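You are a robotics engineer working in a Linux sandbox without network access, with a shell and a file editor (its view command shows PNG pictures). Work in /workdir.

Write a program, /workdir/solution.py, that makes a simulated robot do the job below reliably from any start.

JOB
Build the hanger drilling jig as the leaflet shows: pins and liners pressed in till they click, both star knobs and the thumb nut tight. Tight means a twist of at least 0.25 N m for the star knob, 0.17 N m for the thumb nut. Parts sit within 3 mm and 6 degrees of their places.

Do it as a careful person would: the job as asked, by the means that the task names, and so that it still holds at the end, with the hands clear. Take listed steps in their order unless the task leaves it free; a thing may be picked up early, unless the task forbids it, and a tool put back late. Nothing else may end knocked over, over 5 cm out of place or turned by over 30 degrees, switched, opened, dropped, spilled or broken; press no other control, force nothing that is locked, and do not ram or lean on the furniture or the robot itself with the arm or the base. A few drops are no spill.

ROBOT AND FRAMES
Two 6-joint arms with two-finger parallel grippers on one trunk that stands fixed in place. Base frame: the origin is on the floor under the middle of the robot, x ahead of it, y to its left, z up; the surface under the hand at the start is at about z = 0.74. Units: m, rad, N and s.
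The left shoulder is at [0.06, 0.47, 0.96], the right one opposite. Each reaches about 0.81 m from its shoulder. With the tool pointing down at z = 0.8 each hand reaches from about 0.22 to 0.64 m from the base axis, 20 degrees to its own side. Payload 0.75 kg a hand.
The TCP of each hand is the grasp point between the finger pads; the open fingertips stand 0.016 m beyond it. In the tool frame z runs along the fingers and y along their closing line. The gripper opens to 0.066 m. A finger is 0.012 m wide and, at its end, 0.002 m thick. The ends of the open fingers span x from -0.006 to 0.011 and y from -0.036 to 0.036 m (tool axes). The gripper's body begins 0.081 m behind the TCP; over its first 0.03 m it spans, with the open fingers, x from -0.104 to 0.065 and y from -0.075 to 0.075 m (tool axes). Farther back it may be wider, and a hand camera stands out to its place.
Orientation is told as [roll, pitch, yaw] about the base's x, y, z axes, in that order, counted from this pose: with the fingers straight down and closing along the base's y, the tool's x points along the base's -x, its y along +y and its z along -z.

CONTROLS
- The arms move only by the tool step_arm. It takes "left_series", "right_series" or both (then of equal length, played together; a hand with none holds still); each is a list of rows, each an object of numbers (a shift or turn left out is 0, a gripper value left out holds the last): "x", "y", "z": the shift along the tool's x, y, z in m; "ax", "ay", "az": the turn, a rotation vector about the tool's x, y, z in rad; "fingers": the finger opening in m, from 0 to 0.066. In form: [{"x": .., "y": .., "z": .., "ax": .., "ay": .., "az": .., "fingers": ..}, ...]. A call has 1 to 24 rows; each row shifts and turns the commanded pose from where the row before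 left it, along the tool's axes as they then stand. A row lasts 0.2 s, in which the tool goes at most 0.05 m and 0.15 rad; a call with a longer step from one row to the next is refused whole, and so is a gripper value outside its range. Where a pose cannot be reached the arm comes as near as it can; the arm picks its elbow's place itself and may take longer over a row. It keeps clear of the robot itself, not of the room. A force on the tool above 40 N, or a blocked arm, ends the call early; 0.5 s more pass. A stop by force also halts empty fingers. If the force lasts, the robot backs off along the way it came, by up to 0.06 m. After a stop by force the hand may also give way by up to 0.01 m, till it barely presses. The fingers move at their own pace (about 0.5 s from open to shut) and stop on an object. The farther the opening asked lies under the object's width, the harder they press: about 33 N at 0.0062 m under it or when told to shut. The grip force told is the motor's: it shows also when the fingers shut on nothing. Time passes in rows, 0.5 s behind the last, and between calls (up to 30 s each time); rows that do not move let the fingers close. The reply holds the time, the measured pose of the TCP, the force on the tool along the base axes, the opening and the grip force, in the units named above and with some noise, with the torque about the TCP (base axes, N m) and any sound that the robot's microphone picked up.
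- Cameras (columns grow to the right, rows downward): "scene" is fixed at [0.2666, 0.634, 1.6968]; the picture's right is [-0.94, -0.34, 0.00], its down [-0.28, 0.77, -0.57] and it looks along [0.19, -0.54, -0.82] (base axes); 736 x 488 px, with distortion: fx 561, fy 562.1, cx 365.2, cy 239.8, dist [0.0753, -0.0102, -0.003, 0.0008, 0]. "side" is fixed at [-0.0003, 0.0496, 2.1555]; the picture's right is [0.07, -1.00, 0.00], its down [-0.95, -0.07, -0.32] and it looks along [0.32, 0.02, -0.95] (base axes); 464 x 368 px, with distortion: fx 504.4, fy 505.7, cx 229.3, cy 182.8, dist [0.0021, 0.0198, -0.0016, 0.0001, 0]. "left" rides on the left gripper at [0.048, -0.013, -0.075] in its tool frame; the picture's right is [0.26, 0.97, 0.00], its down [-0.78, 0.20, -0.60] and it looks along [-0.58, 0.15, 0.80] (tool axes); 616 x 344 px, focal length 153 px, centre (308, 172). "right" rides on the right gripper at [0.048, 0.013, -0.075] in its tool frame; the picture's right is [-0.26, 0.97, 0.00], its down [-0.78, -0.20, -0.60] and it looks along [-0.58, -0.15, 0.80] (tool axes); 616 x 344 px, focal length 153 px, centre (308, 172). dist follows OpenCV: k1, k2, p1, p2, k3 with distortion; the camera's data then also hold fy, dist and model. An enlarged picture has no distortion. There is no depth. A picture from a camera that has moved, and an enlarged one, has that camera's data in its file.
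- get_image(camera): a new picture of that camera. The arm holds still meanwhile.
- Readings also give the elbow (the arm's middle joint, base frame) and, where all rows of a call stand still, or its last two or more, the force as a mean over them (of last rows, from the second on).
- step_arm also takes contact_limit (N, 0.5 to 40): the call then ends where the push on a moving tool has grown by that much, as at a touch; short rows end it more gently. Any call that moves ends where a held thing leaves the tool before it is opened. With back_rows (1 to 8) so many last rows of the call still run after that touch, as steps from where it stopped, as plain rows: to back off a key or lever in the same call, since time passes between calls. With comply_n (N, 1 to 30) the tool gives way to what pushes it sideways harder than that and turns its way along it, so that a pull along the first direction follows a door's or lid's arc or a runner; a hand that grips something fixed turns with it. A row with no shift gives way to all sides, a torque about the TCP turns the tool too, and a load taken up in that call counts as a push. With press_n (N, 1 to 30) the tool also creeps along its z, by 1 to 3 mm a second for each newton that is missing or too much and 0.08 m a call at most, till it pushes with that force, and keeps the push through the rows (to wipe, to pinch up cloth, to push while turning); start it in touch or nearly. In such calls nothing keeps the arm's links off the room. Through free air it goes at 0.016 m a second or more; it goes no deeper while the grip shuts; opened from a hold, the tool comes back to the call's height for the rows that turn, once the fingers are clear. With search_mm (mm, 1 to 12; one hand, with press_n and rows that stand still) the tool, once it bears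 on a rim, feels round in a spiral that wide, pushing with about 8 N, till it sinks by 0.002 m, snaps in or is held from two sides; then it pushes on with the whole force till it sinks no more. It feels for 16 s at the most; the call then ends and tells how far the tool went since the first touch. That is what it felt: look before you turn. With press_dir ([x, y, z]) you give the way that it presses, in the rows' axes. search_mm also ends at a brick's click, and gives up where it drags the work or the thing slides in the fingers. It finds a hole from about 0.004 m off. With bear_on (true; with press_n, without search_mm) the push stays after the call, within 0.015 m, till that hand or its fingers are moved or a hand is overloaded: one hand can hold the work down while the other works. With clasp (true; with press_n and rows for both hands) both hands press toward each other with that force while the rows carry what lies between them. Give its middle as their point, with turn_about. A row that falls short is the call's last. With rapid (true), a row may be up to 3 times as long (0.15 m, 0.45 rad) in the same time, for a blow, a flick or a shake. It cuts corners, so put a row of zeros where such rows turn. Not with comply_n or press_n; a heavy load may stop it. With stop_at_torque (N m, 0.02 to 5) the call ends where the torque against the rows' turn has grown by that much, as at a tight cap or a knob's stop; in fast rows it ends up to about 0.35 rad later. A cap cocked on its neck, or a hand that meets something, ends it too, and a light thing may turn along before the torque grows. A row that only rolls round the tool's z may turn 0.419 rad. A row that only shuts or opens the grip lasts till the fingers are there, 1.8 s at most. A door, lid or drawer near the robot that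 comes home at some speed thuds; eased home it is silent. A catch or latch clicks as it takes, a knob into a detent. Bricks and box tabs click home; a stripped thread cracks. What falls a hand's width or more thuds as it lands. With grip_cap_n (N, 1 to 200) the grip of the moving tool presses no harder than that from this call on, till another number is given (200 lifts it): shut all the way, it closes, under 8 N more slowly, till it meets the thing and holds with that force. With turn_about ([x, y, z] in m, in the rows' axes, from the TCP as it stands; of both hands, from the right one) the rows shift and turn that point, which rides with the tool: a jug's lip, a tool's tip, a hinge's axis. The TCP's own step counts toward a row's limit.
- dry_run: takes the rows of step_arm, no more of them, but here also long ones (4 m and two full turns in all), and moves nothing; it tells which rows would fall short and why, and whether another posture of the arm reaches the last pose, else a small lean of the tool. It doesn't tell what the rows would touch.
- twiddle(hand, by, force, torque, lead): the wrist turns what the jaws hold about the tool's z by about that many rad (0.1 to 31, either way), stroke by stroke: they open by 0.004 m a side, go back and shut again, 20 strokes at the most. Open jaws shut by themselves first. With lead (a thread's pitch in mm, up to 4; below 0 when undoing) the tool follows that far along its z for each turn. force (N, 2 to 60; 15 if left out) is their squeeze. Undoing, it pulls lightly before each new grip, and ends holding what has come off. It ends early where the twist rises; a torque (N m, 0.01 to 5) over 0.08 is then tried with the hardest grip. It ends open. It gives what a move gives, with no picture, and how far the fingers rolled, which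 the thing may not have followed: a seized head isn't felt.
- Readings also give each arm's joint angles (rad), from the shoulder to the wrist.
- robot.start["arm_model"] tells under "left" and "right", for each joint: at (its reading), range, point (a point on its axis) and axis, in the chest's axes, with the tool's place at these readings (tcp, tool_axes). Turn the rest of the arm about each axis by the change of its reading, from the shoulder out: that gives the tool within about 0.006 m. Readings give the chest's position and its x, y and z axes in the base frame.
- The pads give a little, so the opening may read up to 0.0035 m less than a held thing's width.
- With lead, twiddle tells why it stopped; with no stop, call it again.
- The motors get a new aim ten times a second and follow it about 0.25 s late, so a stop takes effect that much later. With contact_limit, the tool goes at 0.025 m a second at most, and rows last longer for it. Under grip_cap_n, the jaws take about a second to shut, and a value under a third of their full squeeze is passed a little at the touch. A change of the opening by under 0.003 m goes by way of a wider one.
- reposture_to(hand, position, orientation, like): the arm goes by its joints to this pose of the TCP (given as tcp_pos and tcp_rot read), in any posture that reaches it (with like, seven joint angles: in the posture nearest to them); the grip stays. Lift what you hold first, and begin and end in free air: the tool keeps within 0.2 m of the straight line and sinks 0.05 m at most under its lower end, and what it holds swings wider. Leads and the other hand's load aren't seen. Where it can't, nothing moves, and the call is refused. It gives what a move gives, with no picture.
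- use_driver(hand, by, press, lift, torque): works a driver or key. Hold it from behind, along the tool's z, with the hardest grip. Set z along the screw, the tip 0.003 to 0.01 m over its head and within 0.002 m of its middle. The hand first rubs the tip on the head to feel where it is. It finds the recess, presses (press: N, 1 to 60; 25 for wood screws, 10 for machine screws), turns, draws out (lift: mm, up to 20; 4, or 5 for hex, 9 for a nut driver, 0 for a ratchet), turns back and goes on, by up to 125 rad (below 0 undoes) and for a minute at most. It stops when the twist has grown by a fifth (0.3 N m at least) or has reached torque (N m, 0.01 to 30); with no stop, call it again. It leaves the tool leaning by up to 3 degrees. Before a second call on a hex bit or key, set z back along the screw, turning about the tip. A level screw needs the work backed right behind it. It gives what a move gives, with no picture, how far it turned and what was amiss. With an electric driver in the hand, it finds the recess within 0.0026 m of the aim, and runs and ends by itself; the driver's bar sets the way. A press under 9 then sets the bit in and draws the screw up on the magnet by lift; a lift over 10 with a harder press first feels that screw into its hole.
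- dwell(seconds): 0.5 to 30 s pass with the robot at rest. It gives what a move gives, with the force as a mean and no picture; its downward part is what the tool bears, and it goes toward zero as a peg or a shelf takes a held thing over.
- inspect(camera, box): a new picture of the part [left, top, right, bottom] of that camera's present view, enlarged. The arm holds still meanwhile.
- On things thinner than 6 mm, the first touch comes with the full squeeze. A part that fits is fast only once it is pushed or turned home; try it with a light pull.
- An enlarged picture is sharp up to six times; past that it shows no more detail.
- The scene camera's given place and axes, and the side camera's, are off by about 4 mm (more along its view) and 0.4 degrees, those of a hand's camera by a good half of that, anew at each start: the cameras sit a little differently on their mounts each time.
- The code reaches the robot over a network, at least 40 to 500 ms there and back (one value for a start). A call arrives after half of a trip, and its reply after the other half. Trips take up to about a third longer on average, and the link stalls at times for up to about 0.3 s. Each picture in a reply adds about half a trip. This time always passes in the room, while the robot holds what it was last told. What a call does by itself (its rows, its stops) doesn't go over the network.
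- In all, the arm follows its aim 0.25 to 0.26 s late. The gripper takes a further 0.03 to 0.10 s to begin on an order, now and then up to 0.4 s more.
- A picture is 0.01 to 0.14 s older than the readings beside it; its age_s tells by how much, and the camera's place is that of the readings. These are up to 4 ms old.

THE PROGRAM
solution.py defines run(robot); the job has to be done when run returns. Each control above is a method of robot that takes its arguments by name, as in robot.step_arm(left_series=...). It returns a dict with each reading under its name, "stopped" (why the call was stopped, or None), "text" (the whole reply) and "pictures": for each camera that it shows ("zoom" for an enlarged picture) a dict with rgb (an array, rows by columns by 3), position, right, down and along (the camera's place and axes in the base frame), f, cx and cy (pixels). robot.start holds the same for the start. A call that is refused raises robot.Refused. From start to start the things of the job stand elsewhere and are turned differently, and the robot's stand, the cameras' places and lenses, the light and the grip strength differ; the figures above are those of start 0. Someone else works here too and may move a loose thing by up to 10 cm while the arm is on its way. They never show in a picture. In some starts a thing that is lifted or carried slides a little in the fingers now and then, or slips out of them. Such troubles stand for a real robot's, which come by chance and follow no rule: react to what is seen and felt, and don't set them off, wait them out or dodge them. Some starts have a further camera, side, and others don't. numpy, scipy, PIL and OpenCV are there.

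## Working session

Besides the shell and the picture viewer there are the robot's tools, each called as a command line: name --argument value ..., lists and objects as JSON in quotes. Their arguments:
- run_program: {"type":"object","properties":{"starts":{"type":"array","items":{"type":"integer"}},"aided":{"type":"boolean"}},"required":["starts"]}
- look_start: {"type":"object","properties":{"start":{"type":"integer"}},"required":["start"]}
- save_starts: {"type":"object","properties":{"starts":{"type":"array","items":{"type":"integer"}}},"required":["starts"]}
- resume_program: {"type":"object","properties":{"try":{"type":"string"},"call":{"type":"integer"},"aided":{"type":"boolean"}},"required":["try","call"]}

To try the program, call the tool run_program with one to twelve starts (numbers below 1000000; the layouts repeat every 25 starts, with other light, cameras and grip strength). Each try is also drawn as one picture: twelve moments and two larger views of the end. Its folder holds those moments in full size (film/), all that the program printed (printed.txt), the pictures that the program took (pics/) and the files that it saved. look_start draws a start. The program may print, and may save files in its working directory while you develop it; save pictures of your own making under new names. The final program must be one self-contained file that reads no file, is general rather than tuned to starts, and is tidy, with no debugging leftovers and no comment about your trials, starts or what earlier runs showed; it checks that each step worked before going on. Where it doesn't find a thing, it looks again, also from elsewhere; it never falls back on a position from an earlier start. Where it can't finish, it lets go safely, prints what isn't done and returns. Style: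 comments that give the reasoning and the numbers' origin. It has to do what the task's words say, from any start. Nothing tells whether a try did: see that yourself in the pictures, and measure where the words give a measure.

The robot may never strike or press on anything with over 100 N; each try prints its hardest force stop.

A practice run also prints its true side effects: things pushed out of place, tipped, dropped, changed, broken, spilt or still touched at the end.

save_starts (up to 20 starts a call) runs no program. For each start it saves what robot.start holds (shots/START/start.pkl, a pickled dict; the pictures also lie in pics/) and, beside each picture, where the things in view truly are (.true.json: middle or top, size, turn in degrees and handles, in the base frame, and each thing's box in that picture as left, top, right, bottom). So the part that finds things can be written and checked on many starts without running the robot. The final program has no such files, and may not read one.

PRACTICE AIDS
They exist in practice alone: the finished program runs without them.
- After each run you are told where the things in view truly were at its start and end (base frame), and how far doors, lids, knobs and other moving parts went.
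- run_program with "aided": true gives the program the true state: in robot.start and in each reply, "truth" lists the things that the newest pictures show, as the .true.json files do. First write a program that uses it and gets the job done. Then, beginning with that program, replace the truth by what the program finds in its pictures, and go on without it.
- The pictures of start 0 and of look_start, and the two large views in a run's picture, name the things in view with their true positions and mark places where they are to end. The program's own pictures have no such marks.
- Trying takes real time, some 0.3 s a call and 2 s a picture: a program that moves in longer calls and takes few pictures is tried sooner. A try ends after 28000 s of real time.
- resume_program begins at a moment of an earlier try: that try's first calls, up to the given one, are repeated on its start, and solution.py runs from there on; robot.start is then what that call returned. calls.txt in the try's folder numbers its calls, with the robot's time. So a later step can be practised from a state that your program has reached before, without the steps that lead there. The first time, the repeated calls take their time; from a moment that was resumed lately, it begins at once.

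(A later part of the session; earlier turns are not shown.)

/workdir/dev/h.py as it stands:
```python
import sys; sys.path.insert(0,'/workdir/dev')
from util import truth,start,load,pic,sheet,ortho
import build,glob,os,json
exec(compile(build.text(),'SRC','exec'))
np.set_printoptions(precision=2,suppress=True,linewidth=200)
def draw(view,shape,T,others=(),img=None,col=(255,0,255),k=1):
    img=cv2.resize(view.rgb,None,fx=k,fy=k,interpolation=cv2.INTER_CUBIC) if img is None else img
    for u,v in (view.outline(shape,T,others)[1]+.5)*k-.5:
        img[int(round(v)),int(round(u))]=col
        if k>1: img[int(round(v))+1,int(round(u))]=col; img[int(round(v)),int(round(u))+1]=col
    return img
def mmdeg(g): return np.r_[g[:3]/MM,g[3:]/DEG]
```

```bash
cd /workdir && cat src/k_job.py | sed -n 1,330p
```

```text
# ---------------------------------------------------------------- keeping track of the things

def seated(kind, off):
    """Whether a part with this offset is down in its place. The shallow pockets are 2.6 mm deep."""
    return off[2] < (1.7 if kind in (RISER, KEEPER) else 3) * MM and norm(off[3:5]) < 4 * DEG


class Bench:
    """The arms, and what they know of the things on the table."""

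    def __init__(self, robot):
        self.robot, self.arms = robot, [Arm(robot, name) for name in ('left', 'right')]
        self.out = None  # the arm that is over the table
        self.fixtures, self.parts, self.step = [], [], STEPS[0]
        self.overview, self.explained, self.clutter = None, Relief(), Relief()

    def set_up(self):
        for arm in self.arms:
            arm.swing(parked(arm))
        base = Part(BASE, find_base(self.robot))
        self.fixtures.append(base)
        self.explained.add(base.skin)
        views = []
        for arm in self.arms:
            self.use(arm)
            near, far = calibrate(arm, base.T, self.relief()), survey(arm, self.relief())
            arm.tone = table_tone(far)
            views += [paint(view, arm.tone) for view in near + far]
            note('survey', arm=arm.name, errors=arm.errors, base=base.T, views=[pack(v) for v in far], cal=[pack(v) for v in near])  #DBG
        self.take_stock(views)
        self.find()

    def take_stock(self, views):
        self.overview = Volume(views)
        self.clutter = self.overview.clutter(self.explained)
        racks = candidates(views, self.overview, RACK, 'upright', False, self.standing(), self.around)
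        score, rack = max(racks, key=lambda found: found[0], default=(0, None))
        if score > 0.5:
            self.admit(rack)
        self.search(views, self.overview, 0.65)

    def use(self, arm):
        """Only one arm is over the table at a time."""
        if self.out not in (None, arm):
            travel(self.out, parked(self.out), self.relief())
        self.out = arm

    # -- what stands where

    def standing(self, *but):
        relief = Relief()
        for thing in self.fixtures + self.parts:
            if thing not in but and not thing.lost and all(arm.part is not thing for arm in self.arms):
                relief.add(thing.skin)
        return relief

    def relief(self, *but):
        return Relief(np.maximum(self.standing(*but).heights, self.clutter.heights))

    def around(self, point, *but):
        """The shapes that may block the sight of something at the point."""
        return [(p.kind.shape, p.T) for p in self.fixtures + self.parts
                if p not in but and not p.lost and norm(p.middle - point) < p.kind.radius + 0.12]

    def loose(self, kind=None):
        return [p for p in self.parts if not p.place and not p.lost and kind in (None, p.kind)]

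    def holder(self, place):
        return next(p for p in self.fixtures + self.parts if p.kind is place.holder)

    def goal(self, place):
        holder = self.holder(place)
        if holder.kind is BASE or holder.place:
            return holder.T @ place.T
        return self.goal(next(other for other in PLACES if other.kind is holder.kind)) @ place.T

    def spots(self, relief):
        """Roomy spots on the table, mostly where both arms reach well."""
        floor = self.overview.floor
        free = self.overview.ground & (relief.heights[relief.cells(floor)] < TABLE + MM)
        room = cv2.distanceTransform(np.uint8(free), cv2.DIST_L2, 3).ravel() * Volume.STEP
        points = floor.reshape(-1, 3)
        worth = (np.minimum(room, 0.05) + 0.03 - 0.15 * norm(points - [0.37, 0, TABLE], axis=1)) * (room > 0.025)
        return points[peaks(worth, points, 50 * MM, 16)]

    # -- finding the parts

    def missing(self, kind):
        return sum(place.kind is kind for place in PLACES) - sum(part.kind is kind for part in self.parts)

    def vacant(self, part):
        return not any(overlap(part, other) for other in self.fixtures + self.parts)

    def admit(self, thing):
        sunk = TABLE - apply(thing.T, thing.kind.shape.points)[:, 2].min()
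        thing.T = shift(z=sunk * (sunk > -1.5 * MM)) @ thing.T
        (self.parts if thing.kind in KINDS else self.fixtures).append(thing)
        self.explained.add(thing.skin)
        self.clutter = self.overview.clutter(self.explained)
        note('admit', kind=thing.kind.name, T=thing.T)  #DBG
        # One that has gone astray on its way in may well have come to its place.
        for place in self.step:
            if place.kind is thing.kind and all(part.place is not place for part in self.parts):
                off = min((gap(thing.T @ twin, self.goal(place)) for twin in thing.kind.twins), key=lambda off: norm(off[3:]))
                if norm(off[:2]) > 2.5 * MM or norm(off[3:5]) > 10 * DEG:
                    continue
                if thing.kind in (*PRESSED, *SCREWED):
                    thing.place = place if off[2] < place.depth + (1.5 if thing.kind in SCREWED else -3) * MM else None
                elif seated(thing.kind, off) and (abs(off[5]) < 4 * DEG or not thing.kind.ways):
                    thing.T, thing.place, thing.home = nudge(self.goal(place), off * [1, 1, 0, 0, 0, 1]), place, True

    def look_round(self, point, radius=None):
        """Pictures from the arm that is out if the point is not far over on the other side."""
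        arm = max(self.arms, key=lambda arm: arm.side * point[1] + 0.1 * (arm is self.out))
        self.use(arm)
        return [paint(view, arm.tone) for view in look_round(arm, point, radius, self.relief())]

    def identify(self, suspect):
        """Looks closely at what was taken for a part; gives the missing part that fits there, if one does."""
        middle, floor = suspect.middle, suspect.skin[:, 2].min()
        views, others = self.look_round(middle, suspect.kind.radius + 25 * MM), self.around(middle)
        if not views:
            return None
        for view in views:
            view.explain(others)
        foot, sigma = (shift(*middle[:2], TABLE), LEVEL) if floor < TABLE + 2 * MM else (shift(*middle[:2], floor), FREE)
        # A free fit scores a little better than it deserves.
        leans = [pose(middle - apply(T, suspect.kind.middle)) @ T for T in postures(suspect.kind, suspect.kind.leans)]
        rivals = [close_fit(views, suspect.kind, guesses, FREE, others) for guesses in ([suspect.T], leans)]
        rivals = [(score - 0.08, part) for score, part in rivals]
        rivals += [close_fit(views, kind, [foot @ T for T in postures(kind, [rest])], sigma, others)
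                   for kind in KINDS if kind.colour == suspect.kind.colour and (self.missing(kind) or self.loose(kind))
                   for rest in kind.rests]
        score, part = max((rival for rival in rivals if self.vacant(rival[1])), key=lambda rival: rival[0], default=(0, None))
        note('identify', kind=suspect.kind.name, T=suspect.T, views=[pack(v) for v in views], rivals=[(s, p.kind.name, p.T) for s, p in rivals])  #DBG
        say('identify', suspect.kind.name[-6:], np.rint(middle * 1e3), *['%s %.1f:%.2f' % (p.kind.name[-6:], p.T[2, 2], s) for s, p in sorted(rivals[2:] + [r for r in rivals[:2] if r[0] >= score], key=lambda r: -r[0])[:2]])  #DBG
        # Seen so, true parts score 0.55 and more, and anything else 0.45 at the most.
        return part if score > 0.5 and self.missing(part.kind) else None

    def search(self, views, volume, sure=1):
        """Adds the missing parts that these views show. Only one that stands plainly on the table and
        scores over sure is taken without a close look; a liner and the thumb nut are too alike for that."""
        doubtful, checked = [], []

        def sift(found, least, sure):
            for score, part in sorted(found, key=lambda found: -found[0]):
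                if (score > least and self.missing(part.kind) and self.vacant(part) and len(checked) < 25
                        and all(norm(part.middle - other) > 10 * MM for other in checked)):
                    if score < sure or part.kind in (LINER, NUT):
                        checked.append(part.middle)
                        part = self.identify(part)
                    if part:
                        self.admit(part)

        for kinds, rest, raised in STAGES:
            if not any(map(self.missing, kinds)):
                continue
            for view in views:
                view.explain([(thing.kind.shape, thing.T) for thing in self.fixtures + self.parts])
            standing = self.standing()
            found = [each for kind in kinds if self.missing(kind)
                     for each in candidates(views, volume, kind, rest, raised, standing, self.around)]
            sift(found, 0.5, sure if rest == 'upright' and not raised else 1)
            doubtful += found
        sift(doubtful, 0.37, 1)

    def displaced(self, views):
        """The loose parts that these views do not show where they were: one that falls knocks others about."""
        seen = [(part, best_views(views, part.middle, 4)) for part in self.loose()]
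        return [part for part, best in seen if len(best) > 1
                and close_fit(best, part.kind, [part.T], LEVEL, self.around(part.middle, part))[0] < 0.55]

    def find(self):
        """Looks for the parts that are lost or missing: round where they were, then over the whole table."""
        def seek(views):
            gone = self.displaced(views)
            say('displaced', [(p.kind.name, np.rint(p.middle * 1e3)) for p in gone])  #DBG
            doubted.extend(gone)
            self.parts = [part for part in self.parts if part not in gone]
            self.search(views, Volume(views, ground))

        ground, doubted = self.overview.ground, []
        if not any(map(self.missing, KINDS)):
            # All parts have been seen apart from the clutter, so there is none to be found in it.
            ground = ground & (self.clutter.headroom(self.overview.floor[:, :, None], 0) > -MM)
        lost = [part for part in self.parts if part.lost]
        self.parts = [part for part in self.parts if not part.lost]
        for part in lost:
            views = self.look_round(np.r_[part.middle[:2], TABLE + 20 * MM])
            note('local', views=[pack(v) for v in views], kind=part.kind.name, T=part.T)  #DBG
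            seek(views)
        for aside in ((0, 0, 0), (0.03, -0.08, -0.02)):
            if any(map(self.missing, KINDS)):
                views = []
                for arm in sorted(self.arms, key=lambda arm: arm is not self.out):
                    self.use(arm)
                    views += [paint(view, arm.tone) for view in survey(arm, self.relief(), aside)]
                views += self.look_round(self.fixtures[0].middle)
                note('resurvey', views=[pack(v) for v in views])  #DBG
                seek(views)
        for part in doubted:
            if self.missing(part.kind):  # then it is just hidden
                self.parts.append(part)
        if names := [kind.name for kind in KINDS if self.missing(kind)]:
            raise Stuck('not found: ' + ', '.join(names))


# ---------------------------------------------------------------- the job

MOST_TRIES, MOST_MISHAPS = 25, 10  # for each step


class Job(Bench):
    def __init__(self, robot):
        super().__init__(robot)
        self.mishaps, self.dice = 0, np.random.default_rng(0)

    def sight_goal(self, view, place, part, T):
        """Where the place is by this picture, which shows the part at T."""
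        holder = self.holder(place)
        others = self.around(T[:3, 3], holder, part) + [(part.kind.shape, T)]
        fit = Fit([view], holder.kind.shape, holder.T, spread(0.7, 0.7, 0.7, 0.15, 0.15, 0.25), others, (8, 4))
        say('  holder', mmdeg(gap(fit.T @ place.T, holder.T @ place.T)), '%.2f' % fit.score, fit.count)  #DBG
        return (fit.T if fit.score > 0.5 else holder.T) @ place.T

    # -- carrying

    def close_in(self, arm, tool, opening):
        """Lines the open fingers up just over the part, and lowers them round it."""
        above = clear_over(tool, bulk(arm, opening), self.relief(), 10 * MM)
        arm.play([{'fingers': opening}] + arm.rows(arm.line(above, 12 * MM)))
        arm.settle(above, 2 * MM)
        if not arm.lower(shift(z=MM) @ tool):
            raise Mishap('the fingers came down on something')
        arm.settle(tool, 1.5 * MM)

    def pick(self, part, move):
        """Takes the part, unless a close look shows it too far from where the move was planned for."""
        arm, kind = move.arm, part.kind
        self.use(arm)
        opening = min(move.width + SLACK, FULL_OPENING)
        travel(arm, arm.joints(arm.eased(clear_over(move.tool, bulk(arm, opening), self.relief(), 35 * MM))), self.relief())
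        view = arm.look(part.middle, kind.radius + 15 * MM)
        fit = locate([view], kind.shape, [part.T], spread(5, 5, 0.4, 0.15, 0.15, 5), 12 * MM, 2 * MM, self.around(part.middle, part))
        say('pick', kind.name, arm.name, 'lean', round(np.arcsin(-move.tool[2, 0]) / DEG), 'q', arm.q, 'seen', mmdeg(gap(fit.T, part.T)), '%.2f' % fit.score)  #DBG
        note('pick', kind=kind.name, view=pack(view), T=fit.T, was=part.T)  #DBG
        if fit.score < 0.4:
            part.lost = True
            raise Mishap(f'the {kind.name} is not where it was')
        moved = np.abs(apply(fit.T, kind.core) - apply(part.T, kind.core)).max()
        tool, part.T = fit.T @ inv(part.T) @ move.tool, fit.T
        planned, now = hand_cost(arm, np.array([move.tool, shift(z=1.5 * MM) @ tool]), move.width - np.array([0, 2 * MM]),
                                 self.relief(part), HOVER)
        if moved > 1.5 * MM and now > planned + CARRY:
            return False
        self.close_in(arm, tool, opening)
        arm.grip(0)
        say('  gripped', round(arm.opening / MM, 1), arm.reply[arm.name + '_grip_force'], 'off', mmdeg(gap(arm.hand, tool)))  #DBG
        # The pads give up to 3.5 mm. It is no harm if they have met a collar first.
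        if not any(-4.5 < arm.opening / MM - width < 3 for _, width, _ in kind.grips):
            part.lost = True
            arm.grip(opening)
            raise Mishap(f'the fingers missed the {kind.name}')
        # The fingers centre the part between them; along them it stays where it was.
        x, _, z = (inv(arm.hand) @ tool)[:3, 3]
        arm.part, arm.held = part, shift(x, 0, z) @ inv(tool) @ part.T
        arm.glide(arm.eased(clear_over(arm.hand, bulk(arm), self.relief(), 30 * MM)), 15 * MM)
        return True

    def look_at_held(self, arm):
        """Finds out how the part sits in the fingers by now.

        One picture tells little about distance, so a slide is believed only if it fits clearly better.
        """
        kind = arm.part.kind
        view = arm.look(apply(arm.hand @ arm.held, kind.middle), max(kind.radius, 40 * MM))
        hand = arm.hand_at(view.q)
        # Most parts lie exactly in the middle between the pads, unless they are held by their ends.
        if kind not in (KNOB, PLATE) and abs(arm.held[Y, Z]) < 0.05:
            centred = hand @ shift(y=-arm.held[Y, 3]) @ arm.held
            fit = Fit([view], kind.shape, centred, spread(1.5, 1.5, 1.5, 0.1, 0.1, 0.1))
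            if fit.score > 0.65:
                arm.centre(hand[:3, Y] @ gap(fit.T, centred)[:3])
                hand = arm.hand_at(view.q)
                say('  centring', np.round(np.array(arm.middles[-3:]) / MM, 1))  #DBG
        was, axes = hand @ arm.held, hand[:3, [0, 2, 1]]
        fit = Fit([view], kind.shape, was, spread(0.8, 0.7, 0.5, 0.7, 1, 1.2), axes=axes)
        swivels = [hand @ pose(PAD) @ turn(Y, a * DEG) @ pose(-PAD) @ arm.held for a in range(-24, 25, 6)]
        if kind is PLATE:  # its round stud can also roll between the pads
            swivels += [was @ turn(Z, a * DEG) for a in range(-18, 19, 3)]
        slid = locate([view], kind.shape, swivels, spread(3, 3, 0.7, 2, 2.5, 5), 10 * MM, 1.25 * MM, most=4, axes=axes)
        say('  held', mmdeg(gap(inv(hand) @ fit.T, arm.held)), '%.2f' % fit.score, fit.count, 'or', mmdeg(gap(inv(hand) @ slid.T, arm.held)), '%.2f' % slid.score, 'opening', round(arm.opening / MM, 1))  #DBG
        note('held', kind=kind.name, view=pack(view), T=fit.T, slid=slid.T, was=was)  #DBG
        arm.held = inv(hand) @ (slid if slid.score > 0.45 and slid.support > 1.25 * fit.support else fit).T
        return view

    def bring(self, arm, target, height, turning=0):
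        """Carries the part over the target, turned the way that suits the arm best, and looks at it there."""
        kind, relief = arm.part.kind, self.relief()
        twins = kind.fine_twins
        # It does no harm if the fingertips land a little before the part does.
        costs = lambda twins: hand_cost(arm, shift(z=3 * MM) @ target @ twins @ inv(arm.held), np.full(len(twins), arm.opening), relief, height, turning)
        cost = costs(twins)
        for _ in range(3):
            say('  place cost %.1f' % cost.min())  #DBG
            if not np.isfinite(cost.min()):
                break
            best = cost.argmin()
            travel(arm, arm.joints(arm.tool(target @ twins[best], height)), relief)
            view = self.look_at_held(arm)
            cost = costs(twins)
            if cost[best] < cost.min() + 3:
                return twins[best], view
        raise Mishap(f'the {kind.name} sits badly in the fingers')

    def let_go(self, arm, width=0, back=0):
        """Takes the push off, opens the fingers, draws them back from under any collar and rises clear."""
        opening, start = min(max(arm.opening, width) + 1.5 * MM + SLACK, FULL_OPENING), arm.hand @ shift(z=-back)
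        way = between(arm.hand, start, 6 * MM) if back else []
        way += between(start, arm.eased(clear_over(start, bulk(arm, opening), self.relief(), 35 * MM - back)), 15 * MM)
        arm.play(arm.rows([arm.aim(arm.q, 0 * arm.q)] * 2) + [{'fingers': float(opening)}] + arm.rows(arm.aims(way, arm.q)))

    def lay_down(self, arm, target):
        part, topples = arm.part, arm.part.kind.topples(target)
        target = target @ self.bring(arm, target, 10 * MM)[0]
        arm.glide(arm.tool(target, -MM), 5 * MM)
        show(arm, target, 'laid')  #DBG
        part.T, arm.part = shift(*arm.off(target)[:2]) @ target, None
```

```bash
cd /workdir && cat src/k_job.py | sed -n 330,600p
```

```text
        part.T, arm.part = shift(*arm.off(target)[:2]) @ target, None
        self.let_go(arm, back=22 * MM)
        if topples:
            part.lost = True
            self.find()

    def get_rid(self, arm):
        """Lays the held part down wherever the hand can."""
        kind, relief = arm.part.kind, self.relief()
        stops = free_poses(kind, kind.rests, relief, self.spots(relief))
        stops = (stops[:, None] @ kind.twins).reshape(-1, 4, 4)
        # If it has slid far up the fingers, it has to be let go a little over the table.
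        for height in np.array([1.5, 5, 10, 20]) * MM:
            cost = hand_cost(arm, shift(z=height) @ stops @ inv(arm.held), np.full(len(stops), arm.opening), relief, HOVER)
            if np.isfinite(cost).any():
                break
        else:
            raise Stuck(f'no room was found to lay the {kind.name} down')
        target = stops[(cost + 4 * (stops[:, 2, 2] < 0.9) + 2 * self.dice.random(len(cost))).argmin()]
        travel(arm, arm.joints(arm.tool(target, height + 15 * MM)), relief)
        arm.lower(arm.tool(target, height - 2.5 * MM))
        arm.part.T, arm.part.lost, arm.part = target, True, None
        self.let_go(arm, back=22 * MM)

    # -- installing

    def install(self, arm, place):
        part, kind, misses = arm.part, place.kind, []
        for each in self.arms:
            each.clicked = False
        for attempt in range(6):
            twin, view = self.bring(arm, shift(z=kind.proud) @ self.goal(place), place.depth + 8 * MM - kind.proud, STROKE * (kind in SCREWED))
            goal = self.sight_goal(view, place, part, arm.hand_at(view.q) @ arm.held) @ twin
            tool = arm.tool(goal)
            if kind in SCREWED:
                room = turning_room(arm, kind, tool, goal[:3, 3], self.relief())
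                say('  room', np.array(room) / DEG)  #DBG
                if start_thread(arm, goal, place.depth, room):
                    break
            elif enter(arm, goal, place.depth, misses) and drive_home(arm, goal, place.depth, 1 + attempt / 10):
                break
            arm.glide(arm.eased(shift(z=place.depth + 8 * MM - arm.off(goal)[2]) @ arm.hand), 8 * MM)
        else:
            raise Mishap(f'the {kind.name} would not go in')
        part.T, part.place, arm.part = self.goal(place), place, None
        if kind in SCREWED:
            self.tighten(arm, part, tool, goal[:3, 3], place.depth, room)
        else:
            self.let_go(arm)
            self.check(arm, part, kind not in PRESSED or arm.clicked)

    def tighten(self, arm, part, tool, point, rise, room):
        try:
            tight = run_down(arm, part.kind, tool, point, rise, room)
        finally:
            self.let_go(arm, part.kind.grips[0][1] * MM)
        self.check(arm, part, tight)

    def finish(self, part):
        """Presses or screws home a part that stands in its place."""
        kind, relief = part.kind, self.relief(part)
        if kind in PRESSED:
            cost, tool, arm = min(((*tamping(arm, part, relief), arm) for arm in self.arms), key=lambda t: t[0] + 2 * (t[2] is not self.out))
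        else:
            costs, tools = grasp_costs(self.arms, kind, self.goal(part.place), relief, HOVER, STROKE)
            best = np.unravel_index((costs + self.dice.random(costs.shape)).argmin(), costs.shape)
            cost, tool, arm = costs[best], tools[best], self.arms[best[0]]
        if not np.isfinite(cost):
            raise Stuck(f'no way was found to get at the {kind.name}')
        self.use(arm)
        travel(arm, arm.joints(shift(z=HOVER) @ tool), self.relief())
        off = self.look_at_placed(arm, part)
        tool, rise = shift(*off[:2]) @ tool, np.clip(off[2], 0, part.place.depth)
        if kind in PRESSED:
            tamp(arm, kind, tool)
            part.tamped += 1
            # One that bears the whole push again and again without a click is home already, if it looks so.
            self.check(arm, part, any(each.clicked for each in self.arms) or part.tamped > 2)
        else:
            point = shift(*off[:2]) @ self.goal(part.place)
            tool = about(tool, point[:3, 3], wrap(off[5], STROKE / 2) * (kind is KNOB))
            self.close_in(arm, shift(z=rise) @ tool, kind.grips[0][1] * MM + 13 * MM)
            self.tighten(arm, part, tool, point[:3, 3], rise, turning_room(arm, kind, tool, point[:3, 3], relief))

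    def look_at_placed(self, arm, part):
        """Looks where the part has come to rest; gives its offset from its place."""
        kind, place = part.kind, part.place
        view = arm.look(part.middle, max(kind.radius + 10 * MM, 50 * MM))
        T = self.sight_goal(view, place, part, part.T)
        starts = [shift(z=height * MM) @ T @ turn(Z, a * DEG) for height in (0, 2.6, 5.5, 9)
                  for a in (range(0, 72, 12) if kind is KNOB else [0])]
        fit = locate([view], kind.shape, starts, spread(0.5, 0.5, 2, 1, 1, 5 if kind is KNOB else 1), 0, MM,
                     self.around(part.middle, part), most=6)
        say('  CHECK', mmdeg(gap(fit.T, T)), '%.2f' % fit.score, fit.count)  #DBG
        note('check', kind=kind.name, view=pack(view), T=fit.T, was=T)  #DBG
        truly(arm, kind, T)  #DBG
        if fit.score < 0.3:
            part.place, part.lost = None, True
            raise Mishap(f'the {kind.name} is not seen in its place')
        part.T = fit.T
        return gap(fit.T, T)

    def check(self, arm, part, fast):
        """The part is home if it is fast, as far as that was felt or heard, and is seen to be down."""
        kind, off = part.kind, self.look_at_placed(arm, part)
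        part.home = fast and seated(kind, off)
        if part.home:
            # The plate has some play on its studs, and the later parts go by the plate.
            part.T = nudge(self.goal(part.place), off * [1, 1, 0, 0, 0, 1] * (kind is PLATE))
        elif kind not in (*PRESSED, *SCREWED):
            part.place = None
            raise Mishap(f'the {kind.name} is not down in its place')

    # -- the order of work

    def strain(self, part, place, relief):
        """The least cost of taking the part, plus that of putting it in its place, by any grasps."""
        cost = grasp_costs(self.arms, part.kind, part.T, relief)[0].min()
        return cost + (placing_costs(self.arms, part.kind, self.goal(place), place.depth, relief).min() if place else 0)

    def in_the_way(self, part, place):
        """A loose part that lies on this one, or on the base once that is to be covered, or that hems the hand in."""
        under = Relief()
        under.add(part.skin)
        if place and place.kind in LARGE:
            under.add(self.holder(place).skin)
        ends = [part.middle, self.goal(place)[:3, 3]] if place else [part.middle]
        others = sorted((p for p in self.loose() if p is not part), key=lambda p: min(norm(p.middle - end) for end in ends))
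        for other in others:
            if under.heights[under.cells(other.middle)] > TABLE and other.skin[:, 2].min() > TABLE + 2 * MM + (part.skin[:, 2].min() - TABLE):
                return other
        strain = self.strain(part, place, self.relief(part))
        if strain > CARRY and self.strain(part, place, self.relief(part, *others[:5])) < strain - CARRY:
            return min(others[:5], key=lambda other: self.strain(part, place, self.relief(part, other)))

    def next_move(self, part, place, depth=2):
        """On the way to bringing the part to the place, or aside: the part to move next, the move, and
        the place if that move brings it there."""
        if depth and (other := self.in_the_way(part, place)):
            if found := self.next_move(other, place if other.kind is part.kind else None, depth - 1):
                return found
        handicap = np.array([[2 * (arm is not self.out)] for arm in self.arms])
        # After a mishap the costs are shaken, so that the same grasp is not tried again and again.
        handicap = handicap + 2 * self.mishaps * self.dice.random((2, len(grasps(part.kind)[0])))
        relief = self.relief(part)
        move = plan(self.arms, part, place and (self.goal(place), place.depth), relief, self.spots(relief), handicap)
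        return move and (part, move, place if move.last else None)

    def carry(self, part, move, place):
        say('MOVE', part.kind.name, move.arm.name, 'cost %.1f' % move.cost, '' if place else np.rint(move.target[:3, 3] * 1e3))  #DBG
        try:
            if not self.pick(part, move):
                return
            if place:
                self.install(move.arm, place)
            else:
                self.lay_down(move.arm, move.target)
        except Mishap:
            part.lost = not part.place and move.arm.part is not part
            raise

    def make_way(self):
        """Lays a part aside that the jig would wall in before its turn has come; tells whether there was one."""
        built = self.relief(*self.parts)
        for step in STEPS:
            for part in self.loose(step[0].kind):
                later = self.strain(part, None, built)
                if later > 8 and later > self.strain(part, None, self.relief(*self.parts)) + 3 and (found := self.next_move(part, None)):
                    self.carry(*found)
                    return True
            for place in step:
                built.add(apply(self.goal(place), place.kind.skin))
        return False

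    def work(self):
        """Does the next thing that the step needs; tells whether there was any."""
        places = self.open(self.step)
        for part in self.parts:
            if part.place and not part.home:
                self.finish(part)
                return True
        if not places:
            return False
        parts = sorted(self.loose(places[0].kind), key=lambda p: p.middle[1])
        # Of two, the left one goes to the left place.
        for k in (-1, 0)[:len(places)]:
            if found := self.next_move(parts[k], places[k]):
                self.carry(*found)
                return True
        raise Stuck(f'no way was found to bring the {places[0].kind.name} to its place')

    def rise(self, arm):
        if not arm.part:
            arm.grip(min(arm.opening + 4 * MM, FULL_OPENING))
        arm.glide(arm.eased(clear_over(arm.hand, bulk(arm), self.relief(), 15 * MM * (arm.hand[2, 3] < 0.88))))

    def recover(self):
        """Leaves the hand empty and clear of things, and finds what has gone astray."""
        self.rise(self.out)
        if self.out.part:
            self.get_rid(self.out)
        self.find()

    def persist(self, task):
        """Calls the task till it has nothing left to do."""
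        self.mishaps, troubled = 0, False
        for _ in range(MOST_TRIES):
            try:
                if troubled:
                    self.recover()
                troubled = False
                if not task():
                    return
            except Mishap as mishap:
                print(f'Trying again: {mishap}.')
                say('MISHAP', mishap)  #DBG
                troubled, self.mishaps = True, self.mishaps + 1
                if self.mishaps > MOST_MISHAPS:
                    break
        raise Stuck('too many tries')

    def build(self):
        self.persist(self.make_way)
        for self.step in STEPS:
            self.persist(self.work)

    def open(self, places):
        return [place for place in places if not any(p.place is place and p.home for p in self.parts)]

    def wind_up(self):
        """Takes the hand that is out clear of the work, without anything in it."""
        arm = self.out
        for _ in range(3 if arm else 0):
            try:
                self.rise(arm)
                if arm.part:
                    self.get_rid(arm)
                return travel(arm, parked(arm), self.relief())
            except (Mishap, Stuck) as trouble:
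                print(f'While clearing away: {trouble}.')


def run(robot):
    job = Job(robot)
    try:
        job.set_up()
        job.build()
    except (Mishap, Stuck) as trouble:
        print(f'Giving up: {trouble}.')
    job.wind_up()
    undone = [place.kind.name for place in job.open(PLACES)]
    print('Not done: ' + ', '.join(undone) + '.' if undone else 'The jig is built.')
```

```bash
cd /workdir && cut -c1-210 runs/041_start319/say.txt | sed -n 1,110p
```

```text
   4.4 base [520.7  17.  734.8  -0.4  -0.2   0.3] 0.8013391898549581
  33.9 misfit 0.48 8
  78.5 misfit 0.36 8
 130.7 identify liner [353.   0. 750.] liner 1.0:0.79 mb nut 1.0:0.48
 146.1 identify liner [ 536. -295.  749.] liner 1.0:0.79 mb nut 1.0:0.53
 161.8 identify mb nut [ 407. -251.  749.] mb nut 1.0:0.72 liner 1.0:0.42
 177.2 identify op pin [416. -38. 760.] op pin 1.0:0.66 op pin -1.0:0.26
 177.2 MOVE bushing right cost 20.8 [377. -84. 740.]
 202.5 pick bushing right lean -45 q [ 0.7  1.1  0.7 -0.4  0.6 -2.6] seen [-0.5 -0.6  0.2 -0.  -0.   0.3] 0.69
 208.2    >> stopped in row 3 (right hand): the force on the tool changed by as much as was asked; the commanded pose now lies on the row's line, as far along as the tool got []
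 208.2 MISHAP the fingers came down on something
 224.8 displaced []
 242.2 identify ushing [665.  30. 756.] ushing -0.3:0.71 op pin 0.0:0.43
 242.2 MOVE stop pin left cost 10.4 
 268.4 pick stop pin left lean 40 q [ 0.8  0.8  1.3  0.7  0.6 -1.3] seen [ 0.1 -0.  -0.  -0.1  0.   0.3] 0.73
 272.9   gripped 14.4 32.8 off [ 0.9 -1.4  1.  -0.1  0.  -0.2]
 274.0   place cost 3.3
 278.1   centring [0.7]
 278.1   held [ 0.8  0.1 -0.  -0.3 -0.4  0.5] 0.81 157 or [ 0.8  0.1 -0.1 -0.4 -0.6  0.4] 0.81 opening 14.4
 278.1   holder [-0.1 -0.2  0.3 -0.1 -0.   0.1] 0.79 473
 283.0     peck [0. 0.] from [-0.4  0.5 14.1] [ 1.2  0.9  5.4 -0.   0.1  0.1] F [-13.6   9.2   7.3] M [1.8 1.9 0.1] w 14.4
 284.1     down [ 1.7 -0.5  4.3 -0.5 -0.3  0.1] F [2.4 0.4 7.7] M [2.2 2.3 0.1] w 14.4
 285.0     F9 [-0.1 -1.8  3.5  2.  -2.4 -1.7] F [-8.9  3.4 15.4] M [-2.5  0.   0.4]
 286.0    >> None ['heard: snap']
 286.0     F13 [-0.5  0.  -0.9  3.3 -2.9 -2.4] F [-8.5  2.6 18.4] M [-3.1  0.5  0.6]
 289.3   holder [-0.2 -0.1  0.1 -0.1 -0.  -0. ] 0.75 531
 289.3   CHECK [ 0.2  0.1  0.1  1.  -1.8  0. ] 0.65 153
 289.3    truth [0.589, 0.065, 0.766] 132.0 2
 289.3 MOVE stop pin right cost 17.7 
 299.5 pick stop pin right lean -35 q [ 0.5  0.7  1.4 -0.5  1.4 -0.9] seen [ 0.1  0.3 -0.1 -0.1  0.   0.6] 0.64
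 305.2   gripped 14.4 33.2 off [ 0.   0.3  0.2  0.2 -0.1  0.4]
 306.5   place cost 7.1
 311.3   centring [0.5]
 311.3   held [-0.7  0.2  0.1 -0.2  0.5 -0.3] 0.75 106 or [-0.9  0.3  0.3 -0.3  0.4 -0.5] 0.75 opening 14.4
 311.3   holder [-0.3 -0.2 -0.2 -0.  -0.  -0.1] 0.75 74
 316.2     peck [0. 0.] from [-0.5  0.7 15. ] [ 1.7  2.1 11.8  0.6 -0.7  0.1] F [-12.   -9.8   8.1] M [-1.5  1.2  0.1] w 14.4
 320.9     peck [ 0.2 -0.5] from [-1.3  0.7 14.4] [ 0.8 -0.  10.5  0.1 -0.4  0.3] F [-9.8 -8.3  9.9] M [-1.9  1.6  0.2] w 14.4
 324.8     peck [ 0.5 -0.8] from [ 0.3  0.2 15.4] [ 1.  -0.5  7.1  0.2 -0.2  0.1] F [-2.4 -1.8  7.7] M [-2.1  2.4 -0.1] w 14.4
 325.9     down [ 3.1  0.7  5.2  0.2 -0.4  0. ] F [-16.3 -15.2  10.5] M [-2.9  2.3 -0.1] w 14.4
 326.8     F9 [ 3.3  0.1  5.   0.9  0.2 -0.7] F [ 0.  -1.  14.8] M [-0.2 -2.5  1.1]
 327.8     F13 [ 3.5 -0.4  5.   1.3  0.5 -1.4] F [ 1.9  0.6 16.5] M [-0.9 -2.4 -0.6]
 328.7     F16 [ 3.6 -0.7  4.8  1.7  0.9 -1.5] F [ 1.4 -0.4 18.5] M [-0.2 -3.3 -0.3]
 332.0   holder [-0.2 -0.3 -0.4  0.   0.  -0. ] 0.72 74
 332.0   CHECK [ 0.1 -0.   6.6 -0.5  3.2 -0. ] 0.81 152
 332.0    truth [0.591, -0.025, 0.772] -137.0 4
 336.1   holder [-0.4 -0.5  0.1  0.1  0.  -0.1] 0.85 172
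 336.1   CHECK [ 0.6 -0.3  5.7  0.2  0.1 -0. ] 0.23 132
 336.1    truth [0.591, -0.025, 0.772] -137.0 4
 336.1 MISHAP the stop pin is not seen in its place
 350.7 displaced []
 365.5 identify op pin [592. -27. 772.] op pin 1.0:0.58 op pin -1.0:0.26
 379.3   holder [-0.5 -0.5  0.1  0.1  0.  -0.1] 0.86 172
 379.3   CHECK [ 0.6 -0.3  5.6  0.   0.1 -0. ] 0.19 125
 379.3    truth [0.591, -0.025, 0.772] -137.0 4
 379.3 MISHAP the stop pin is not seen in its place
 393.1 displaced []
 408.1 identify op pin [592. -27. 771.] op pin 1.0:0.56 op pin -1.0:0.25
 423.7   holder [-0.6 -0.4  0.1  0.1  0.  -0.1] 0.85 177
 423.7   CHECK [ 0.6 -0.3  5.6  0.1  0.1 -0. ] 0.19 125
 423.7    truth [0.591, -0.025, 0.772] -137.0 4
 423.7 MISHAP the stop pin is not seen in its place
 438.4 displaced []
 453.8 identify op pin [592. -28. 771.] op pin 1.0:0.59 op pin -1.0:0.25
 467.7   holder [-0.6 -0.2  0.2  0.1  0.  -0.1] 0.85 173
 467.7   CHECK [ 0.  -0.   8.7  0.   0.5  0. ] 0.16 128
 467.7    truth [0.591, -0.025, 0.772] -137.0 4
 467.7 MISHAP the stop pin is not seen in its place
 482.0 displaced []
 497.2 identify op pin [592. -28. 772.] op pin 1.0:0.57 op pin -1.0:0.23
 513.5   holder [-0.4 -0.4  0.2  0.   0.  -0.1] 0.86 178
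 513.5   CHECK [ 0.2 -0.1  5.5  0.4  0.5  0. ] 0.18 121
 513.5    truth [0.591, -0.025, 0.772] -137.0 4
 513.5 MISHAP the stop pin is not seen in its place
 527.3 displaced []
 541.6 identify op pin [593. -27. 771.] op pin 1.0:0.58 op pin -1.0:0.25
 557.3   holder [-0.2 -0.1  0.3  0.1  0.  -0.1] 0.84 173
 557.3   CHECK [ 0.7 -0.3  5.5 -0.2  0.1 -0. ] 0.21 128
 557.3    truth [0.591, -0.025, 0.772] -137.0 4
 557.3 MISHAP the stop pin is not seen in its place
 571.6 displaced []
 585.8 identify op pin [592. -27. 771.] op pin 1.0:0.57 op pin -1.0:0.25
 601.3   holder [-0.4 -0.2  0.3  0.   0.  -0.1] 0.85 176
 601.3   CHECK [ 0.5 -0.3  5.6  0.4  0.1 -0. ] 0.18 125
 601.3    truth [0.591, -0.025, 0.772] -137.0 4
 601.3 MISHAP the stop pin is not seen in its place
 615.4 displaced []
 629.5 identify op pin [592. -27. 772.] op pin 1.0:0.58 op pin -1.0:0.26
 641.9   holder [-0.4 -0.3  0.2  0.1  0.  -0.1] 0.83 167
 641.9   CHECK [ 0.9 -0.4  8.8 -0.2 -0.6 -0. ] 0.21 135
 641.9    truth [0.591, -0.025, 0.772] -137.0 4
 641.9 MISHAP the stop pin is not seen in its place
 655.5 displaced []
 670.4 identify op pin [592. -27. 772.] op pin 1.0:0.57 op pin -1.0:0.26
 683.7   holder [-0.4 -0.2  0.2  0.1  0.  -0.1] 0.85 164
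 683.7   CHECK [ 0.5 -0.2  5.6 -0.   0.4  0. ] 0.19 129
 683.7    truth [0.591, -0.025, 0.772] -137.0 4
 683.7 MISHAP the stop pin is not seen in its place
 698.8 displaced []
 712.6 identify op pin [592. -27. 772.] op pin 1.0:0.59 washer 0.1:0.24
 724.7   holder [-0.5 -0.2  0.2  0.1  0.  -0.1] 0.85 173
 724.7   CHECK [ 0.3 -0.2  5.4  0.2  0.3  0. ] 0.18 127
 724.7    truth [0.591, -0.025, 0.772] -137.0 4
 724.7 MISHAP the stop pin is not seen in its place
 739.2 displaced []
 752.8 identify op pin [592. -27. 771.] op pin 1.0:0.59 op pin -1.0:0.25
 764.1   holder [-0.4 -0.5 -0.   0.1  0.  -0.1] 0.86 174
 764.1   CHECK [ 0.6 -0.3  5.9  0.5  0.1 -0. ] 0.20 125
 764.1    truth [0.591, -0.025, 0.772] -137.0 4
 764.1 MISHAP the stop pin is not seen in its place
```

View /workdir/runs/041_start319/film.png

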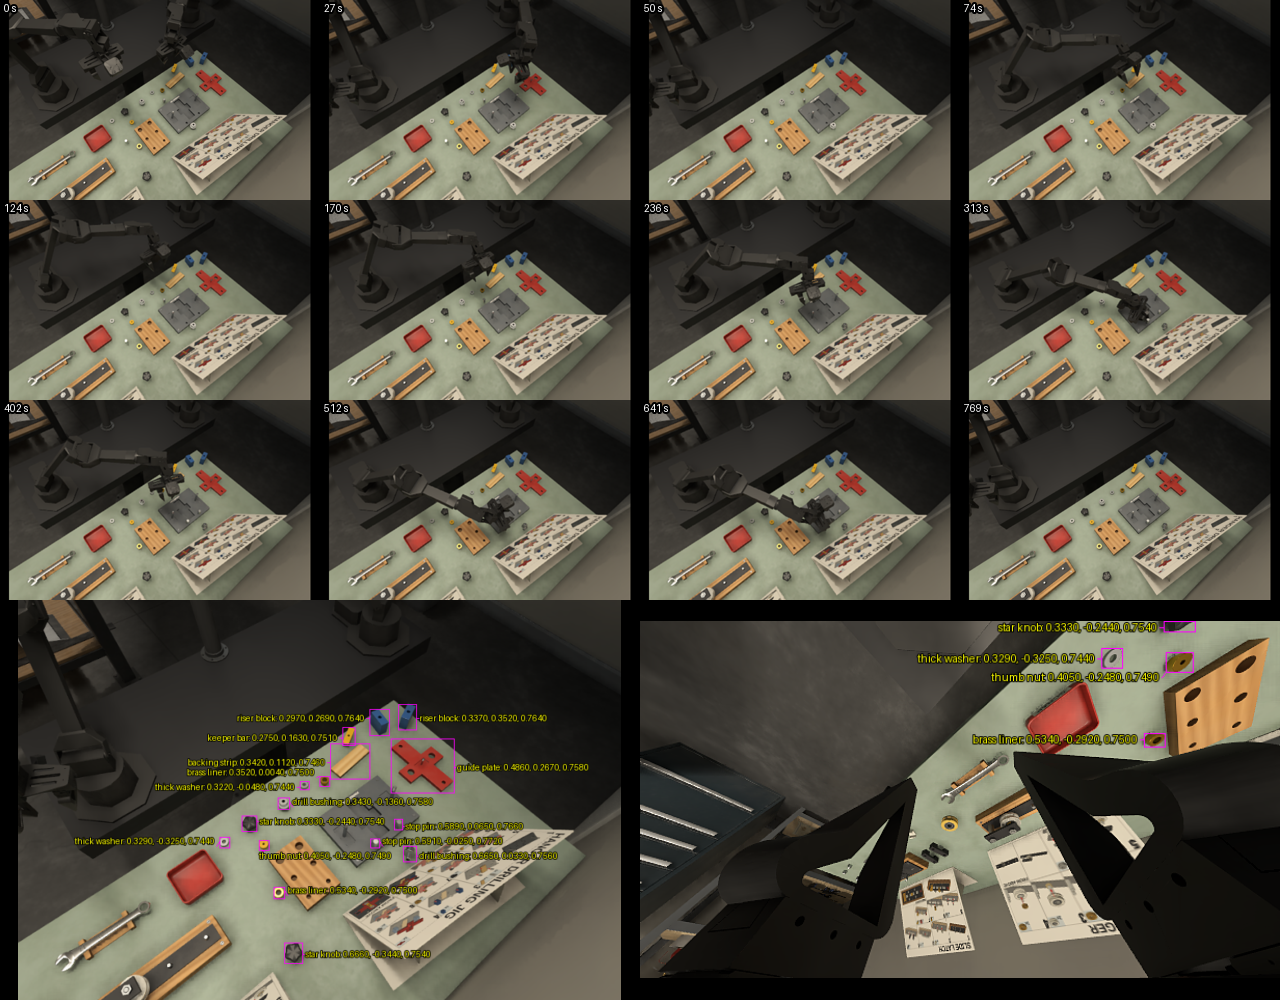

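```bash
cd /workdir/dev && cat t_held.py && OMP_NUM_THREADS=1 python3 t_held.py 041_start319 330 430 check
```

```text
from h import *
run,t0,t1=sys.argv[1],float(sys.argv[2]),float(sys.argv[3])
L=load(run); ims=[]
for n in L:
    if n['tag'] in sys.argv[4].split(',') and t0<=n['t']<=t1:
        v=unpack(n['view']); k=[x for x in KINDS if x.name==n['kind']][0]
        img=draw(v,k.shape,n['T'],col=(255,0,255))
        if 'slid' in n: img=draw(v,k.shape,n['slid'],img=img,col=(0,255,0))
        img=draw(v,k.shape,n['was'],img=img,col=(255,255,0))
        ims.append(img)
sheet(ims,2,'held')
```

```bash
cd /workdir && cut -c1-200 runs/041_start353/say.txt | sed -n 1,100p
```

```text
   4.4 base [573.   22.8 743.9   0.1   0.2  -0.5] 0.7807381698669245
  36.3 misfit 0.64 8
  85.5 misfit 0.54 8
 140.8 identify liner [ 673. -310.  749.] liner 1.0:0.82 mb nut 1.0:0.52
 156.8 identify mb nut [429. -35. 749.] mb nut 1.0:0.75 liner 1.0:0.39
 172.5 identify liner [317. -74. 750.] liner 1.0:0.82 mb nut 1.0:0.52
 189.4 identify op pin [ 460. -191.  760.] op pin 1.0:0.73 op pin -1.0:0.24
 229.7 identify ushing [589.  19. 764.] ushing 1.0:0.72 ushing 0.4:0.35
 253.8 identify op pin [444.  81. 772.] op pin 1.0:0.71 op pin -1.0:0.36
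 253.8 MOVE bushing left cost 9.2 [374.  18. 740.]
 279.4 pick bushing left lean 35 q [ 0.7  1.   0.8 -0.1  0.7  0.3] seen [ 0.2 -0.1 -0.2 -0.1 -0.  -0.4] 0.76
 284.0   gripped 22.3 32.7 off [ 1.1 -0.1 -0.5  0.  -0.   0.1]
 285.3   place cost 1.4
 289.9   centring [0.9]
 289.9   held [-1.  -0.2  0.8  0.4 -0.4 -0.5] 0.81 267 or [-1.  -0.2  0.9  0.4 -0.4 -0.5] 0.81 opening 22.3
 292.0     laid [ 1.5 -0.2 -0.2 -0.2 -0.1 -0. ] F [-2.8  9.   4.5] M [1.3 0.5 0.4] w 22.3
 294.4 MOVE stop pin left cost 17.9 
 315.5 pick stop pin left lean -35 q [0.6 0.9 1.  0.7 1.3 1.2] seen [-0.1  0.4  0.2 -0.   0.  -0. ] 0.79
 321.0   gripped 14.5 32.8 off [-0.1  0.2 -2.1 -0.1 -0.2 -0.1]
 322.3   place cost 8.2
 323.3   halved
 325.6   halved
 331.3   centring [0.9 1. ]
 331.3   held [ 0.3  0.1 -0.2 -0.  -0.2 -0. ] 0.77 112 or [ 0.3  0.1 -0.3 -0.  -0.2 -0.1] 0.77 opening 14.5
 331.3   holder [-0.2  0.7  0.6 -0.  -0.   0.2] 0.82 134
 336.2     peck [0. 0.] from [-0.4 -0.4 15.6] [-1.  -2.   7.1 -0.1 -0.1 -0.3] F [-14.7  10.4   7. ] M [0.9 0.7 0. ] w 14.5
 337.4     down [ 1.3 -3.5  4.8 -0.2 -0.4 -0.1] F [-18.7  13.2   8.5] M [ 0.5 -0.1 -0.4] w 14.5
 338.4     F9 [ 1.3 -3.4  3.7 -0.7 -0.1  0.1] F [ 9.1 -7.1 11. ] M [ 0.5 -1.7  0.1]
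 339.6    >> None ['heard: snap']
 339.6     F13 [-1.9 -1.6 -1.  -0.6  0.8  0.2] F [ 5.4 -3.6 12.1] M [-0.5 -2.6 -0.9]
 343.1   holder [ 0.1 -0.  -0.2 -0.1 -0.  -0.1] 0.83 137
 343.1   CHECK [-0.   0.2 -4.1 -0.3 -1.1  0. ] 0.48 126
 343.1    truth [0.639, 0.065, 0.766] 76.0 3
 343.1 MOVE stop pin right cost 52.7 [446. -81. 740.]
 359.4 pick stop pin right lean 0 q [ 0.6  0.6  1.4 -0.   1.1  0.1] seen [-0.4 -0.  -0.3  0.  -0.  -0.1] 0.82
 365.1   gripped 14.5 32.7 off [-0.7 -0.1 -0.9 -0.2  0.1 -0. ]
 366.4   place cost 0.0
 369.6   centring [-1.7]
 369.6   held [-1.1  0.1  0.2 -0.2 -0.2 -0. ] 0.65 108 or [-1.4  0.2  1.  -0.3 -0.  -0. ] 0.66 opening 14.5
 371.8     laid [ 2.  -0.2 -0.6  0.2 -0.3  0. ] F [ -8.9 -10.6   3.2] M [ 0.8 -0.2  0.1] w 14.5
 374.3 MOVE stop pin left cost 40.7 
 386.4 pick stop pin left lean 55 q [ 1.1  0.9  1.2 -1.2  0.6  1.7] seen [-0.8  0.3  0.1 -0.   0.1  0.3] 0.69
 390.8   gripped 14.5 33.1 off [-0.5 -0.5 -1.7 -0.1  0.3 -0. ]
 392.1   place cost 13.2
 396.1   centring [0.9 1.  1.1]
 396.1   held [ 0.5  0.1  0.5 -0.1 -1.   0.2] 0.76 168 or [ 0.4  0.1  0.5 -0.1 -1.2  0.2] 0.76 opening 14.5
 396.1   place cost inf
 396.1 MISHAP the stop pin sits badly in the fingers
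 422.2 displaced []
 437.4 identify op pin [ 341. -146.  759.] op pin 1.0:0.78 op pin -1.0:0.34
 437.4 MOVE stop pin left cost 42.3 
 458.9 pick stop pin left lean 55 q [ 1.3  0.9  1.2 -1.2  0.5  1.6] seen [-0.4 -1.1  0.4 -0.1  0.1  0.4] 0.72
 463.2   gripped 14.5 33.2 off [ 0.5 -0.9 -1.1 -0.2  0.2  0. ]
 464.5   place cost 13.5
 469.9   held [ 0.3  0.4 -0.8 -0.2 -0.1  0.5] 0.41 173 or [ 3.7  0.3  0.3 -0.2  1.3  0.4] 0.77 opening 14.5
 469.9   holder [ 0.2 -0.   0.4 -0.  -0.   0. ] 0.78 49
 475.2     peck [0. 0.] from [ 0.4 -0.9 15.2] [ 2.7 -2.  11.8 -0.5 -0.6  0.2] F [-4.   3.7  4.6] M [0.5 1.5 0.2] w 14.5
 478.8     peck [-0.2  0.5] from [ 0.1  0.9 15.8] [ 2.5 -1.4 10.7 -0.7 -0.8 -0.2] F [-16.8  12.3   7.1] M [ 0.  -0.3  0.1] w 14.5
 483.4     peck [-0.8  0. ] from [-0.9 -0.6 15.5] [ 1.  -3.3 10.8 -0.8 -0.6 -0.1] F [-11.2   7.    5.4] M [ 1.5  1.9 -0.1] w 14.5
 488.8     rubbed [ 0.1  0.6 10.   0.6  0.6  0. ] F [ 11.1 -10.3  -0.5] M [-1.2 -0.4  0.6] w 14.5
 490.1     after [ 1.7 -1.7  9.8 -0.7 -0.4 -0. ] F [ 6.6 -4.7  5.6] M [ 1.6  0.9 -0.3] w 14.5
 491.1   place cost 13.6
 495.2   centring [1.  1.1 0.7]
 495.2   held [-0.5 -0.8 -0.7  0.4  0.  -1.1] 0.80 173 or [-0.5 -0.9 -0.8  0.4 -0.  -1.2] 0.81 opening 14.5
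 495.2   holder [ 1.1  0.5  0.5  0.1 -0.   0.1] 0.85 110
 501.7     peck [-0.8  0.8] from [ 1.4  0.2 18.7] [ 1.5 -0.2 12.  -0.3 -0.7  0.2] F [-11.5  15.4   9.8] M [1.4 1.3 0.2] w 14.5
 505.6    >> stopped in row 17 (left hand): the force on the tool passed its limit at 40 N (the readings are from after the stop); the commanded pose is now the measured one []
 505.6 MISHAP the left arm was stopped (stopped in row 17 (left hand): the force on the tool passed its limit at 40 N (the readings are from after the stop); the commanded pose is now the measured one
 508.7    >> stopped (left hand): the force on the tool passed its limit at 40 N (the readings are from after the stop); the commanded pose is now the measured one ['stopped (left hand): the force on 
 508.7 MISHAP the left arm was stopped (stopped (left hand): the force on the tool passed its limit at 40 N (the readings are from after the stop); the commanded pose is now the measured one)
 511.7    >> stopped (left hand): the force on the tool passed its limit at 40 N (the readings are from after the stop); the commanded pose is now the measured one ['stopped (left hand): the force on 
 511.7 MISHAP the left arm was stopped (stopped (left hand): the force on the tool passed its limit at 40 N (the readings are from after the stop); the commanded pose is now the measured one)
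 514.8    >> stopped (left hand): the force on the tool passed its limit at 40 N (the readings are from after the stop); the commanded pose is now the measured one ['stopped (left hand): the force on 
 514.8 MISHAP the left arm was stopped (stopped (left hand): the force on the tool passed its limit at 40 N (the readings are from after the stop); the commanded pose is now the measured one)
 538.4 displaced []
 554.3 identify op pin [460.  -4. 748.] op pin 0.0:0.68 washer 0.0:0.32
 554.3 MOVE stop pin right cost 67.7 [330.  65. 748.]
 590.8 pick stop pin right lean -25 q [0.8 0.8 1.2 0.3 0.8 2.5] seen [-0.5  0.3 -0.3  0.  -0.  -0.1] 0.56
 595.4   gripped 14.5 33.0 off [ 0.4  2.1  0.5  0.4 -0.3  0.2]
 596.6   place cost 1.8
 597.6   halved
 606.6   centring [-1.7 -1.6]
 606.6   held [ 0.7 -0.   0.8 -0.1 -0.5  0.3] 0.71 142 or [ 0.7 -0.   0.7 -0.1 -1.1  0.2] 0.71 opening 14.5
 608.8     laid [ 1.1 -0.8 -0.6  0.2 -0.3 -0.2] F [1.5 1.9 4.7] M [-1.2  0.9  0.1] w 14.5
 611.2 MOVE stop pin left cost 52.3 
 635.0 pick stop pin left lean -30 q [0.7 0.8 1.3 0.6 1.2 1. ] seen [ 3.4 -3.6 -0.  -0.   0.   0. ] 0.49
 639.5   gripped 14.5 33.2 off [ 1.3 -1.2 -0.  -0.3 -0.3  0.1]
 640.8   place cost 18.1
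 646.2   centring [1.1 0.7 1.4]
 646.2   held [ 0.3  0.7 -0.2 -0.2  0.9  0.6] 0.72 173 or [ 0.4  0.8 -0.1 -0.1  2.1  0.8] 0.73 opening 14.5
 646.2   place cost 30.3
 651.3   centring [0.7 1.4 1.8]
 651.3   held [ 0.2  0.1  0.2 -0.1  0.2  0.3] 0.74 174 or [ 0.3  0.2  0.3 -0.1  1.   0.3] 0.75 opening 14.5
 651.3   holder [ 0.3 -0.2  0.9 -0.1 -0.   0. ] 0.77 70
 657.3     peck [0. 0.] from [-0.   1.9 12.2] [ 0.7 -1.   7.5 -0.2 -0.4  0.1] F [-9.9  5.6  9.3] M [ 0.8  1.4 -1. ] w 14.5
 658.4     down [ 1.4 -2.4 10.4 -0.6 -0.8 -0.4] F [-13.1   7.2  12. ] M [ 0.4  0.5 -0.9] w 14.4
 659.4   place cost 30.3
 663.3   centring [1.4 1.8 1.6]
 663.3   held [ 0.6 -0.3 -1.3  0.   0.6 -0.1] 0.66 172 or [ 0.9 -0.3 -1.9  0.1  2.6 -0.4] 0.70 opening 14.4
 663.3   holder [ 0.3 -0.3  0.9 -0.1 -0.  -0. ] 0.76 53
```

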